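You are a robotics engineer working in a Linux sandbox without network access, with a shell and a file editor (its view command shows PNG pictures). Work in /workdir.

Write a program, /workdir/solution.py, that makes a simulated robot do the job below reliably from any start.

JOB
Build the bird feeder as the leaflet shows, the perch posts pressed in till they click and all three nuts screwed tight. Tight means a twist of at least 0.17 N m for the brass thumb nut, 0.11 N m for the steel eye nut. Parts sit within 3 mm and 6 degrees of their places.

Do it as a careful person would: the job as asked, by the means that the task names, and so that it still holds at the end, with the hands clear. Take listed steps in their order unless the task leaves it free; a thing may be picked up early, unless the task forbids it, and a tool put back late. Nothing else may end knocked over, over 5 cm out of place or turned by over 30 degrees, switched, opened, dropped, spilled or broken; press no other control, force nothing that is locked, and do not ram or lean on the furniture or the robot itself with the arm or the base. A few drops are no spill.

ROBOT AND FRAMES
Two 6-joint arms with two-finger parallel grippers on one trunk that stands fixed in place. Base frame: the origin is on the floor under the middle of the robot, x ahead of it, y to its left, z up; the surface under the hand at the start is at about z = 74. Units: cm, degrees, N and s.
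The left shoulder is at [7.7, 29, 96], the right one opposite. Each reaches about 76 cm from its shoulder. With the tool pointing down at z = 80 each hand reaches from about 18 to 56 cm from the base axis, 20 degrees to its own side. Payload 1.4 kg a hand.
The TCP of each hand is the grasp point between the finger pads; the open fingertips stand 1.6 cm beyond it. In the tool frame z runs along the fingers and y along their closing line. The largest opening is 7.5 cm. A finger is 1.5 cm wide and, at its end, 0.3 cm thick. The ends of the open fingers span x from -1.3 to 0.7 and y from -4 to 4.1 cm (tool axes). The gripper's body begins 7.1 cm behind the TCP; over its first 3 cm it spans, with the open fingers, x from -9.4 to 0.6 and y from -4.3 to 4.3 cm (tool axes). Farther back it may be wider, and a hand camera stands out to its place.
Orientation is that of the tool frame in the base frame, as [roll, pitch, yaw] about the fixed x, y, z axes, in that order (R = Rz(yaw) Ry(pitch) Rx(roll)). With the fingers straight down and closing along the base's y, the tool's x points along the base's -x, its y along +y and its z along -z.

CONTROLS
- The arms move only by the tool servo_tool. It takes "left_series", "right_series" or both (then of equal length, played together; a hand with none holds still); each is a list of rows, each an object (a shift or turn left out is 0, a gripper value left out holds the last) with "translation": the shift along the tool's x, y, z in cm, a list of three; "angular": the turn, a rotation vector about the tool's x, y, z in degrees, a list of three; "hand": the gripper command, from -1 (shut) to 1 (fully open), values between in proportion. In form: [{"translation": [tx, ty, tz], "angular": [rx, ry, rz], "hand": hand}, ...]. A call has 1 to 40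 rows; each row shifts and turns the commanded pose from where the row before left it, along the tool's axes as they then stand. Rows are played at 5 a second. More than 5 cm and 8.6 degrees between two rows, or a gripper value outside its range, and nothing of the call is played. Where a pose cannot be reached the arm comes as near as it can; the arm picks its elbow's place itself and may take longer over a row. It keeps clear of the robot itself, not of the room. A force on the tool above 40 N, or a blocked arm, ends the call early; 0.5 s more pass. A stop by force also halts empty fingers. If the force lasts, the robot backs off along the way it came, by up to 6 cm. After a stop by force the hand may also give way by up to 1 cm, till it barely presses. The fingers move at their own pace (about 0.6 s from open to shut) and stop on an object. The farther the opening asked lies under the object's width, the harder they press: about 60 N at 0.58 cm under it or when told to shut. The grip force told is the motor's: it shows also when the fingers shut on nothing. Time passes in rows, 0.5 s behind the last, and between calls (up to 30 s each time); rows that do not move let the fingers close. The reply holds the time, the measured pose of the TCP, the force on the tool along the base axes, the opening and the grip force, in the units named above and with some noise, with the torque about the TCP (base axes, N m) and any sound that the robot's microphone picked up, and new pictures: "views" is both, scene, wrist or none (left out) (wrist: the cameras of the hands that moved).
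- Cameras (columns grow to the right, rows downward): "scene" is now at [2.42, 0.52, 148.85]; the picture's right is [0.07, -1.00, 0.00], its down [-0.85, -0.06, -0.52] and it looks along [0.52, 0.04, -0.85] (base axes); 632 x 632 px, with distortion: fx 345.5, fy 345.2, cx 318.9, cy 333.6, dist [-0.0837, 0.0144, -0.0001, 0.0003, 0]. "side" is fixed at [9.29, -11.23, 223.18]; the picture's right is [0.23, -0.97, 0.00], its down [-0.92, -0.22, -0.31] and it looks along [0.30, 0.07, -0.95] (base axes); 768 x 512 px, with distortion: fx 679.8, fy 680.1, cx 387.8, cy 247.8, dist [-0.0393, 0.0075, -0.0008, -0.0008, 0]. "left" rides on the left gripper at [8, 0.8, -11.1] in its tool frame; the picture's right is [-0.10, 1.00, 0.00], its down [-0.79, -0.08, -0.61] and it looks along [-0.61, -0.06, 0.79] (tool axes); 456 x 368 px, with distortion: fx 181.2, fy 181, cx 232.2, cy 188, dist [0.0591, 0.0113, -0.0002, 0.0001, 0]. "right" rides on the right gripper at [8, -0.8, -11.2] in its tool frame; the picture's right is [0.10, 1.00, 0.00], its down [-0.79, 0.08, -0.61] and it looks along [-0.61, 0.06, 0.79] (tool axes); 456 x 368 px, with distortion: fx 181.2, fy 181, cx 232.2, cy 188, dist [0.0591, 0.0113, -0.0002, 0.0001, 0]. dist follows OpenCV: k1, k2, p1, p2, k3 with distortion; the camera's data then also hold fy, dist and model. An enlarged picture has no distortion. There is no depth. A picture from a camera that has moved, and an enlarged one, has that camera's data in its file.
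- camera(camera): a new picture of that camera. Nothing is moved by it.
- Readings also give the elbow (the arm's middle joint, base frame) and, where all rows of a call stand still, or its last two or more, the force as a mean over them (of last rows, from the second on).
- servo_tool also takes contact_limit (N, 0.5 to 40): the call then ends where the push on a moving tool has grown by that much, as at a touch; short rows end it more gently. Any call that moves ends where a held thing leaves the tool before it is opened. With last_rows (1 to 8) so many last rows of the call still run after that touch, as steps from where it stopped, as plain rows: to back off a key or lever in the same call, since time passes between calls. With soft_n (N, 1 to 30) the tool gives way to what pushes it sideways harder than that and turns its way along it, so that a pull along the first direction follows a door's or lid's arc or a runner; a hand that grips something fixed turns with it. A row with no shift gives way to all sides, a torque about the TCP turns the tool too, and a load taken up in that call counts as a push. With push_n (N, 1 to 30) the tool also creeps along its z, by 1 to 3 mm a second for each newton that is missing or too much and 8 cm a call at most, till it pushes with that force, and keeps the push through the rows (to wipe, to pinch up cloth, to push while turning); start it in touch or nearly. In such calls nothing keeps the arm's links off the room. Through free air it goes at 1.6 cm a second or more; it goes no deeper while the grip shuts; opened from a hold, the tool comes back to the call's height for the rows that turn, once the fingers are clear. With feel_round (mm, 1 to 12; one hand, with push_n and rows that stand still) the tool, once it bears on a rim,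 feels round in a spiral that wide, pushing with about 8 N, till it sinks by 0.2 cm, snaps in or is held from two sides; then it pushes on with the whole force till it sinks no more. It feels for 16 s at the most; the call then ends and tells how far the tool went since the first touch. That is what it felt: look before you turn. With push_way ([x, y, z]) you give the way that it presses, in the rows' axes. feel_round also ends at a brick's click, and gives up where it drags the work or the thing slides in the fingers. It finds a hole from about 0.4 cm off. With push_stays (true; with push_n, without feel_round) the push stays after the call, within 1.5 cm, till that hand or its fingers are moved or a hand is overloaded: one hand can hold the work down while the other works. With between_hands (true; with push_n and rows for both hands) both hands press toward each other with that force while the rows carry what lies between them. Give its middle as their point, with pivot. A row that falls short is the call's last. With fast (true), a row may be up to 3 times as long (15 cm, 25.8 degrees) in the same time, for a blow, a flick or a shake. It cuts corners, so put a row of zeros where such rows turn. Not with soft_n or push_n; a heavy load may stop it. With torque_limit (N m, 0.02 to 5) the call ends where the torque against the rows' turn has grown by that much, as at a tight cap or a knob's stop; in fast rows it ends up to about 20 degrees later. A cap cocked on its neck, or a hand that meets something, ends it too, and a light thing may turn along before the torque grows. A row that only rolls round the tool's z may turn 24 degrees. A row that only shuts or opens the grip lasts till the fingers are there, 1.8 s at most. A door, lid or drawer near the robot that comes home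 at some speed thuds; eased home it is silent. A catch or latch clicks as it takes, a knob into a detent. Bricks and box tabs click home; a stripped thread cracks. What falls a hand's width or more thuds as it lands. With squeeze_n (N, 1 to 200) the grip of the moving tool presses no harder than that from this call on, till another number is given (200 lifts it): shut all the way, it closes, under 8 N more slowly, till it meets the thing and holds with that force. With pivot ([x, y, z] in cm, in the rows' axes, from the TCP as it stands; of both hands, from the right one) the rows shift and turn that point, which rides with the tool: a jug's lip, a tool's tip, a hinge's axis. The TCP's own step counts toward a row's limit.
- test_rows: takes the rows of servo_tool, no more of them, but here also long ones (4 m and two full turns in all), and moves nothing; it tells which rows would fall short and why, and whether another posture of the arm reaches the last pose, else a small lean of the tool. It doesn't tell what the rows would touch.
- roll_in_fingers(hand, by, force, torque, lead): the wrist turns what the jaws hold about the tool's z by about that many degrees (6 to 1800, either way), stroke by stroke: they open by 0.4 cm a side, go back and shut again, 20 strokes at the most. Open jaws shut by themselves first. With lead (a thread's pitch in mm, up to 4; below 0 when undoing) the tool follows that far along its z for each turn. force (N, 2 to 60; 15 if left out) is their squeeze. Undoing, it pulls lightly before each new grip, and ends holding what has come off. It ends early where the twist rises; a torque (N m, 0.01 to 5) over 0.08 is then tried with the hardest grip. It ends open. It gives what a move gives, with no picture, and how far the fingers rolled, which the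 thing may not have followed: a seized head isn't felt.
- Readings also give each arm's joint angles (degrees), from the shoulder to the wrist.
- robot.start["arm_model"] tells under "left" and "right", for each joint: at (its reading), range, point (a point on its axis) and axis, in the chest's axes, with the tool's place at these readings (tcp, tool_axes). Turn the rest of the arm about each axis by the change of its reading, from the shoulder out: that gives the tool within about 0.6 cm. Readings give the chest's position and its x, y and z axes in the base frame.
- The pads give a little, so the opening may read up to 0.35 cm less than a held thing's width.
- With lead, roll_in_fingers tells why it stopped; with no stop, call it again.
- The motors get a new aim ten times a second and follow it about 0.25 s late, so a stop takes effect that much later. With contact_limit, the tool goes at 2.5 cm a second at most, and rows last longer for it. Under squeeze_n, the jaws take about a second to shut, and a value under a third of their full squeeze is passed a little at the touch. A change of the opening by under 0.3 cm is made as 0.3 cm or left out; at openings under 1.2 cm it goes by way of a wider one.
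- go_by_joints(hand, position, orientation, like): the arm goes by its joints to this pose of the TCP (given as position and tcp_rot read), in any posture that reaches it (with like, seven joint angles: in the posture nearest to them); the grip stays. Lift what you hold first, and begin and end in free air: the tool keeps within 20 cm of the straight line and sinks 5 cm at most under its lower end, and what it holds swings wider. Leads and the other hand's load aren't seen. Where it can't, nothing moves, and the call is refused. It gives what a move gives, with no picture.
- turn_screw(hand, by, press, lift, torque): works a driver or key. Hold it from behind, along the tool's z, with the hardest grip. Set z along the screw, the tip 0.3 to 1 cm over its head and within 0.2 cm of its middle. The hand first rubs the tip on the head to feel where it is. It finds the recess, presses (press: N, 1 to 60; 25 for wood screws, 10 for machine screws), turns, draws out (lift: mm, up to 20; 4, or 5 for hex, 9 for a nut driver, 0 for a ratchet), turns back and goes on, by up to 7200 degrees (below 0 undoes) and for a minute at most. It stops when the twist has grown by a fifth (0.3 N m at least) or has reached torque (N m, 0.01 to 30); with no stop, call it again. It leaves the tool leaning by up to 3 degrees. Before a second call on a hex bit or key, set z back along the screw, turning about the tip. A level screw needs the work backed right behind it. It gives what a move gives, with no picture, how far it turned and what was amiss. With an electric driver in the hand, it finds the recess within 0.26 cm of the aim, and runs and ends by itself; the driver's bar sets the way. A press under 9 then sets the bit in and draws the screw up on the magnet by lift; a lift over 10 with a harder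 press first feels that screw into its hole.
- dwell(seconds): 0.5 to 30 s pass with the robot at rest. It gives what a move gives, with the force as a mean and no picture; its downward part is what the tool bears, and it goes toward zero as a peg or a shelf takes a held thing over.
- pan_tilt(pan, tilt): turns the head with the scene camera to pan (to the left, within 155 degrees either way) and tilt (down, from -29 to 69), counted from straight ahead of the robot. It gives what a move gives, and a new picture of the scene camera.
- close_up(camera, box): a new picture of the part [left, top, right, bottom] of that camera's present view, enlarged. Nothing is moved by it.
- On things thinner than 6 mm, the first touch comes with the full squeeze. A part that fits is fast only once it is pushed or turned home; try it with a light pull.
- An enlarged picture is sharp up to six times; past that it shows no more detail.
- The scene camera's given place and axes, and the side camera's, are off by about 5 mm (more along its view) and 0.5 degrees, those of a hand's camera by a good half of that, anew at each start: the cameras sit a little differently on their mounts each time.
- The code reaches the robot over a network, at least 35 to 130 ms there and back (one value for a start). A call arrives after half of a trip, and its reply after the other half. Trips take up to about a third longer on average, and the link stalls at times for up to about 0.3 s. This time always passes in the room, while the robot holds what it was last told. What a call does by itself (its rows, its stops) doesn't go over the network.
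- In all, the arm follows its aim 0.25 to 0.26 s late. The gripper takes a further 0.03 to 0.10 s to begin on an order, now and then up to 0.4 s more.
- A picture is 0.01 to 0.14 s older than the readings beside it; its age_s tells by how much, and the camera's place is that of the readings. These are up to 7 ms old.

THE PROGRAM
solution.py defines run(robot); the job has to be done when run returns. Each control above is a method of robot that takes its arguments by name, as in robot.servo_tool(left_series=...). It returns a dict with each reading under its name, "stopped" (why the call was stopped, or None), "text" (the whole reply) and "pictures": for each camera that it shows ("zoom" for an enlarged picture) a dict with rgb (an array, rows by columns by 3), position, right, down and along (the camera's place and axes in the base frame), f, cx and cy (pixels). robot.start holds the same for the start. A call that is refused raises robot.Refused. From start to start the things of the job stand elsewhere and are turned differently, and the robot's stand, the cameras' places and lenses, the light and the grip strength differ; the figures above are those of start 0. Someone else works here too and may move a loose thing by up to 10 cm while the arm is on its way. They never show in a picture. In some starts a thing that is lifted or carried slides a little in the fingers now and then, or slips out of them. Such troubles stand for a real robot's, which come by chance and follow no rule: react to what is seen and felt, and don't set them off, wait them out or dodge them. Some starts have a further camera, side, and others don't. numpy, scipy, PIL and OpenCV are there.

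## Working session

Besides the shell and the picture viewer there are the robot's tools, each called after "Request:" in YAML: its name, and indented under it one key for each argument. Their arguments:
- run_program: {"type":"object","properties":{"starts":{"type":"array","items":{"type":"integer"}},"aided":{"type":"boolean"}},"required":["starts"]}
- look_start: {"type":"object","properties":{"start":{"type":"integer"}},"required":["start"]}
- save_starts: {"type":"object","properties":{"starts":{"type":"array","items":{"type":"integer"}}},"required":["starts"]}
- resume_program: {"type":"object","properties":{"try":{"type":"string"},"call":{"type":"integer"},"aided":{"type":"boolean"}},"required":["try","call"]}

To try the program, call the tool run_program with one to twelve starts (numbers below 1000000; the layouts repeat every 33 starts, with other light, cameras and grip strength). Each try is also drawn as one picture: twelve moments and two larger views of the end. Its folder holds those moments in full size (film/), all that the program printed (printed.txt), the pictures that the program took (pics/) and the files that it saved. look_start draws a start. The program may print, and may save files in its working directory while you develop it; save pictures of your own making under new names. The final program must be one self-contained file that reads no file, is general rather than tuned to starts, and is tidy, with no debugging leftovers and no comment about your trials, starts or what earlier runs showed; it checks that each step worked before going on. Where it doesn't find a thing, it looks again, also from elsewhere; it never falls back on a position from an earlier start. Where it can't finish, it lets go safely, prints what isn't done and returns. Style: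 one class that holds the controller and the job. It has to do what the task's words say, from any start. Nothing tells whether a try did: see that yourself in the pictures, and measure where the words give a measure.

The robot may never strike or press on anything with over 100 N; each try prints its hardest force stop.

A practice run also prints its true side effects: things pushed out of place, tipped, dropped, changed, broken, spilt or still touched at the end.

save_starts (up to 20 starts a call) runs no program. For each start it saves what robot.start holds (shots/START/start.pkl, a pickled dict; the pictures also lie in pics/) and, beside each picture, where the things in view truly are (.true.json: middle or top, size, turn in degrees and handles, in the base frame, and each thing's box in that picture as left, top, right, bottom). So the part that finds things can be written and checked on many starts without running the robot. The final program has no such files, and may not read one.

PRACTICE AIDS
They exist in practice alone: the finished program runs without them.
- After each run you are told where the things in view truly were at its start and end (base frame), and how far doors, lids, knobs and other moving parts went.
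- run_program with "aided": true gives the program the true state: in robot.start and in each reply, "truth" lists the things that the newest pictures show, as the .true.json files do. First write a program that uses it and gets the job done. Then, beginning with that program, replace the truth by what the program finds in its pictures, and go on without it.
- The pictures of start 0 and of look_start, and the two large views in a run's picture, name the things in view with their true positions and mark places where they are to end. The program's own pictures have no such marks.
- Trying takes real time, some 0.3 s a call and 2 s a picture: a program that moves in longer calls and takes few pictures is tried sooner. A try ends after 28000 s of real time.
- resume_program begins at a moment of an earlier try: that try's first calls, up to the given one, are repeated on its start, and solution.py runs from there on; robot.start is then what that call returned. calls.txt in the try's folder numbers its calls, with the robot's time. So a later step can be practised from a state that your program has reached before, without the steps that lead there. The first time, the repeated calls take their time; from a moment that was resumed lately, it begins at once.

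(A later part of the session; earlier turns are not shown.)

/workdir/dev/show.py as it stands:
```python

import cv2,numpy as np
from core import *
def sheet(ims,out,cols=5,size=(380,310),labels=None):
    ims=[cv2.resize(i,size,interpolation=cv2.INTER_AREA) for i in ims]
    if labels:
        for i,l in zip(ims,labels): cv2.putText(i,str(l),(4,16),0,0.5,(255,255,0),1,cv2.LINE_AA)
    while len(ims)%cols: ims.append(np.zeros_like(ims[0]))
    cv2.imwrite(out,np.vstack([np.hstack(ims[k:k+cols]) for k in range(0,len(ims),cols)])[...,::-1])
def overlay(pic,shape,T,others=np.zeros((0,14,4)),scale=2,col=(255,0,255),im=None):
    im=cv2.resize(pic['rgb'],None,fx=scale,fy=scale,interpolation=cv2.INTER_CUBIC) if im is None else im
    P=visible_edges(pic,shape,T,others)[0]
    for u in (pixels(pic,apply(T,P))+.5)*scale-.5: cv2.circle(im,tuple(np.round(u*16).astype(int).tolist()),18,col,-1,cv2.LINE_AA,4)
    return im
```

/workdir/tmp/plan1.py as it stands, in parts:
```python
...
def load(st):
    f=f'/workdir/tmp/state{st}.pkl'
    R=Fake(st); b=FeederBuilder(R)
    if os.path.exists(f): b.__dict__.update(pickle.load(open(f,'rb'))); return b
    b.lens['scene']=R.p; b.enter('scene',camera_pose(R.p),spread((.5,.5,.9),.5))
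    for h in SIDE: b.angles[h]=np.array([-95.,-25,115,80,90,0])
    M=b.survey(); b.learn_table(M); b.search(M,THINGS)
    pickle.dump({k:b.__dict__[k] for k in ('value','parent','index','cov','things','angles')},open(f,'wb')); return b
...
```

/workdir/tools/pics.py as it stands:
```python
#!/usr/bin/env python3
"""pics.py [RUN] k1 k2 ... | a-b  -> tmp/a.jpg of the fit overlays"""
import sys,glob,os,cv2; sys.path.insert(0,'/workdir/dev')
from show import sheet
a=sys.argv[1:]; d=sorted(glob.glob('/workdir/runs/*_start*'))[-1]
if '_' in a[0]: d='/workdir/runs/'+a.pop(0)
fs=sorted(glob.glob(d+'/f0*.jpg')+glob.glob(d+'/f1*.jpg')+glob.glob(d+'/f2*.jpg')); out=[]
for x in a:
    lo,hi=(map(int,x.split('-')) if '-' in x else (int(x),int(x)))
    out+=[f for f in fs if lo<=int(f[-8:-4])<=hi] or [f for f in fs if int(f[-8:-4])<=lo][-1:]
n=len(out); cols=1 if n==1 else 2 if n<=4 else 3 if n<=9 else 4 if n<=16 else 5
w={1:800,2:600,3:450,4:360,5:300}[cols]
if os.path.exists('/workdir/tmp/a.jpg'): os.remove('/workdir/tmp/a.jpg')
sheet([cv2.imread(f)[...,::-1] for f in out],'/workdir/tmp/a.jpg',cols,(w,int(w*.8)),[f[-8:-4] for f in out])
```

```bash
cd /workdir; python3 -c "
import json
t=json.load(open('tmp/truth20.json'))
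print(type(t), list(t.keys())[:3] if isinstance(t,dict) else len(t))
k=list(t.keys())[0] if isinstance(t,dict) else 0
print(str(t[k])[:1500])
"; cat tmp/q1.py; cat tmp/ld.py; cat tmp/dry.py
```

```text
<class 'dict'> ['0', '1', '2']
[{'name': 'feeder floor', 'centre': [53.6, 11.2, 82.5], 'size': [30.0, 19.0, 16.9], 'yaw': 88.0, 'tilt': 0, 'foot_top_z': [74.0, 90.9], 'box': [161, 174, 303, 276]}, {'name': 'seed wedge', 'centre': [36.9, 13.7, 75.8], 'size': [11.4, 3.9, 3.6], 'yaw': -75.0, 'tilt': 0, 'foot_top_z': [74.0, 77.6], 'box': [206, 125, 271, 166]}, {'name': 'steel seed pan', 'centre': [33.6, -0.6, 74.9], 'size': [11.4, 4.0, 1.8], 'yaw': -66.0, 'tilt': 0, 'foot_top_z': [74.0, 75.8], 'box': [126, 107, 191, 158]}, {'name': 'blue water cup', 'centre': [46.2, -30.6, 75.5], 'size': [4.8, 4.8, 3.0], 'yaw': 170.0, 'tilt': 0, 'foot_top_z': [74.0, 77.0], 'box': [18, 186, 58, 211]}, {'name': 'perch rail', 'centre': [38.7, 38.8, 74.5], 'size': [22.6, 1.8, 1.0], 'yaw': -90.0, 'tilt': 0, 'foot_top_z': [74.0, 75.0], 'box': [310, 130, 458, 154]}, {'name': 'hopper end', 'centre': [56.6, -11.3, 80.8], 'size': [1.8, 9.0, 12.5], 'yaw': -87.0, 'tilt': 0, 'foot_top_z': [74.6, 87.1], 'box': [124, 213, 143, 231]}, {'name': 'clear hopper pane', 'centre': [54.3, -22.0, 78.4], 'size': [13.8, 0.3, 7.6], 'yaw': -87.0, 'tilt': 0, 'foot_top_z': [74.6, 82.2], 'box': [49, 219, 127, 248]}, {'name': 'steel seed pan', 'centre': [33.9, -17.5, 74.9], 'size': [11.4, 4.0, 1.8], 'yaw': -84.0, 'tilt': 0, 'foot_top_z': [74.0, 75.8], 'box': [22, 121, 105, 158]}, {'name': 'blue water cup', 'centre': [42.0, -38.8, 75.5], 'size': [4.8, 4.8, 3.0], 'yaw': -26.0, 'tilt': 0, 'foot_top_z': [74.0, 77.0], 'box': [-9, 176, 2, 195]}, {'name': 'perch rai
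import sys
exec(open('tmp/ld.py').read())
b=ld(sys.argv[1]); h=sys.argv[2]; n=b.held(h)
T=b.pose(h); F=inv(b.pose('floor'))
print('tilt',180-tilt(T), b.width, b.angles[h],'reading',b.reading[h][:3,3],'true',T[:3,3]); print(F@T)
if n: print(n,F@b.pose(n)); print('tcp in part',inv(b.value[n])[:3,3])
P=apply(F@T,FINGER_CORNERS*[1,0,1]); print('tips',P[P[:,2].argmin()])
P=apply(F@T,CARRIAGE); print('carriage',P[P[:,2].argmin()])
for link,c,_ in ARM_PIECES[h][-4:]:
    P=apply(F@b.true_links(h)[link],c); print(link,P[P[:,2].argmin()])
print(b.clearances(h,T[None],b.width[h],b.obstacles([n])))
import sys,pickle,time; sys.path.insert(0,'/workdir/dev')
from rig import *
class NoRobot:
    n=0;t=0
def ld(f):
    b=Dev.__new__(Dev); b.__dict__.update(pickle.load(open('/workdir/runs/'+f,'rb'))); b.robot=NoRobot(); return b
"""kinematic dry run: no pictures"""
import sys; args=sys.argv[1:]; sys.argv=sys.argv[:1]; __name__='x'
exec(open('/workdir/tmp/plan1.py').read())
from rig import say
import traceback
class KR:
    class Refused(Exception): pass
    def __init__(s,b): s.b=b; s.T={h:links(h,PARK)[-1] for h in SIDE}; s.w={h:7.5 for h in SIDE}; s.t=0; s.n=0; s.turned=0; s.pz=0
    def rep(s,stopped=None,text=''):
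        r=dict(stopped=stopped,text=text,t=s.t)
        for h in SIDE:
            r.update({h+'_position':s.T[h][:3,3].tolist(),h+'_tcp_rot':Rotation.from_matrix(s.T[h][:3,:3]).as_euler('xyz',degrees=True),h+'_width':s.w[h],h+'_force':[0,0,0],h+'_ft_torque':[0,0,0],h+'_finger_force':0,h+'_joint angles':[0]*7})
        return r
    def go_by_joints(s,**a): return s.rep()
    def servo_tool(s,**a):
        s.n+=1; text=''; st=None; caller=[f.name for f in traceback.extract_stack()]
        for h in SIDE:
            R=a.get(h+'_series',[]); s.t+=0.2*len(R)+0.6*bool(R)
            for r in R:
                k=3 if a.get('fast') else 1
                if np.linalg.norm(r['translation'])>5*k or np.linalg.norm(r['angular'])>8.6*k or not np.isfinite(r['translation']+r['angular']).all(): raise s.Refused('row %s in %s'%(r,caller[-6:]))
                if 'torque_limit' in a and 'tighten' in caller:
                    s.turned+=abs(r['angular'][2])
                    if s.turned>2000: st='the torque grew'; break
                s.T[h]=s.T[h]@step(np.r_[r['translation'],np.array(r['angular'])*DEG])
                if joint_room(joint_angles(h,s.T[h]))<-6: print('   BEYOND',caller[-6:],joint_angles(h,s.T[h]))
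                if 'hand' in r: s.w[h]=3.75*(r['hand']+1) if r['hand']>-1 else s.b.ew
        if 'press_post' in caller and 'close_on' not in caller: text='heard: snap'
        if 'start_nut' in caller: s.turned=0
        return s.rep(st,text)
class Sim(FeederBuilder):
    def out(s,*w): print('  %4.0fs sim %4.0f'%(time.time()-s.t0,s.robot.t),*w,flush=True)
    def note(s,*w):
        if w[0]=='setback': s.out('SETBACK',w[1],[(f.name) for f in traceback.extract_tb(w[1].__traceback__)[1:]] if isinstance(w[1],Trouble) else traceback.format_exc())
        if w[0]=='move' and V: s.out(str(say(w[1])).split(' to ')[0])
        if w[0] in('drag','stroke'): s.out(*w)
    def inspect(s,c,n,*a,**k): s.pics+=1; return True
    def sight(s,*a): s.pics+=1; return True
    def look_around(s,h): s.pics+=1
    def take_stock(s):
        for h in SIDE: s.park(h)
    def hunt(s,names):
        n=names[0]; t=time.time(); P,bl=s.table_points(); v=s.viewpoints(P); s.out('hunt',n,len(P),bl.sum(),len(v),max(x[2][bl].sum() for x in v),'%.1fs'%(time.time()-t)); s.things.append(n); s.seated(n,s.free_places(n)[0],spread(.1,1)); s.fast.add(n); raise StopIteration
    def install(s,sort):
        try: FeederBuilder.install(s,sort)
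        except StopIteration: pass
    def route(s,h,a,g,w,o,l,m):
        t=time.time(); r=FeederBuilder.route(s,h,a,g,w,o,l,m); t=time.time()-t
        if t>1.5: s.out('route %.1fs'%t,m,r is not None,h,np.round(a),np.round(g),s.held(h),[f.name for f in traceback.extract_stack()][-6:-2])
        return r
    def close_on(s,m): s.ew=m['width']-0.05; FeederBuilder.close_on(s,m)
V=args[0]=='v'
for st in map(int,args[V:]):
    b=load(st); b.__class__=Sim; b.t0=time.time(); b.seat={n:b.value[n] for n in b.things if kind(n)=='rod'}; b.robot=KR(b); b.pics=0
    b.call('go_by_joints'); b.command=dict(b.reading)
    b.table=cv2.convexHull(np.vstack([b.footprint(n,b.pose(n)) for n in b.things]+[np.float32([[[max(b.pose('leaflet')[0,3]-46,20),y]] for y in(-36,36)])]))
    print('START',st,np.round(b.pose('floor')[:2,3]))
    b.begin=lambda:None; b.learn_hands=lambda:None
    b.build(); b.out('calls',b.robot.n,'pics',b.pics)
```

```bash
cd /workdir; python3 tools/pics.py 029_start8 982 983 984 985 1062 1063 1064 1067 1068; cp tmp/a.jpg tmp/b.jpg; python3 tools/pics.py 029_start11 1184 1188 1189 1192 1196 1200 1201 1204 1251; python3 -c "
import json
t=json.load(open('tmp/truth20.json'))
for k in t:
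    print(k,[ (x['name'][:14],x['centre'][:2],x['yaw'],x['tilt']) for x in t[k] if 'eye' in x['name'] or 'wedge' in x['name']])
"
```

```text
0 [('seed wedge', [36.9, 13.7], -75.0, 0)]
1 [('seed wedge', [17.8, 12.9], -93.0, 0)]
2 [('seed wedge', [25.2, 23.4], -68.0, 0)]
3 [('seed wedge', [22.9, 6.6], -92.0, 0)]
4 [('seed wedge', [32.7, 12.3], -112.0, 0)]
5 [('seed wedge', [32.3, 11.3], -92.0, 0)]
6 [('seed wedge', [38.7, 15.2], -76.0, 0)]
7 [('seed wedge', [20.6, 12.2], 81.0, 0)]
8 [('seed wedge', [28.0, 10.3], -86.0, 0)]
9 [('seed wedge', [32.8, 15.2], 101.0, 0)]
10 [('seed wedge', [25.8, 10.8], 83.0, 0)]
11 [('seed wedge', [27.4, 14.7], 86.0, 0)]
12 [('seed wedge', [47.4, 22.5], -8.0, 0)]
13 [('seed wedge', [26.9, 8.9], 10.0, 0)]
14 [('seed wedge', [33.5, 9.5], 92.0, 0)]
15 [('seed wedge', [32.3, 15.2], 53.0, 0)]
16 [('seed wedge', [26.7, 22.0], 103.0, 0)]
17 [('seed wedge', [24.4, 6.0], -92.0, 0)]
18 [('seed wedge', [27.3, 5.8], -91.0, 0)]
19 [('seed wedge', [32.0, 13.0], 119.0, 0)]
```

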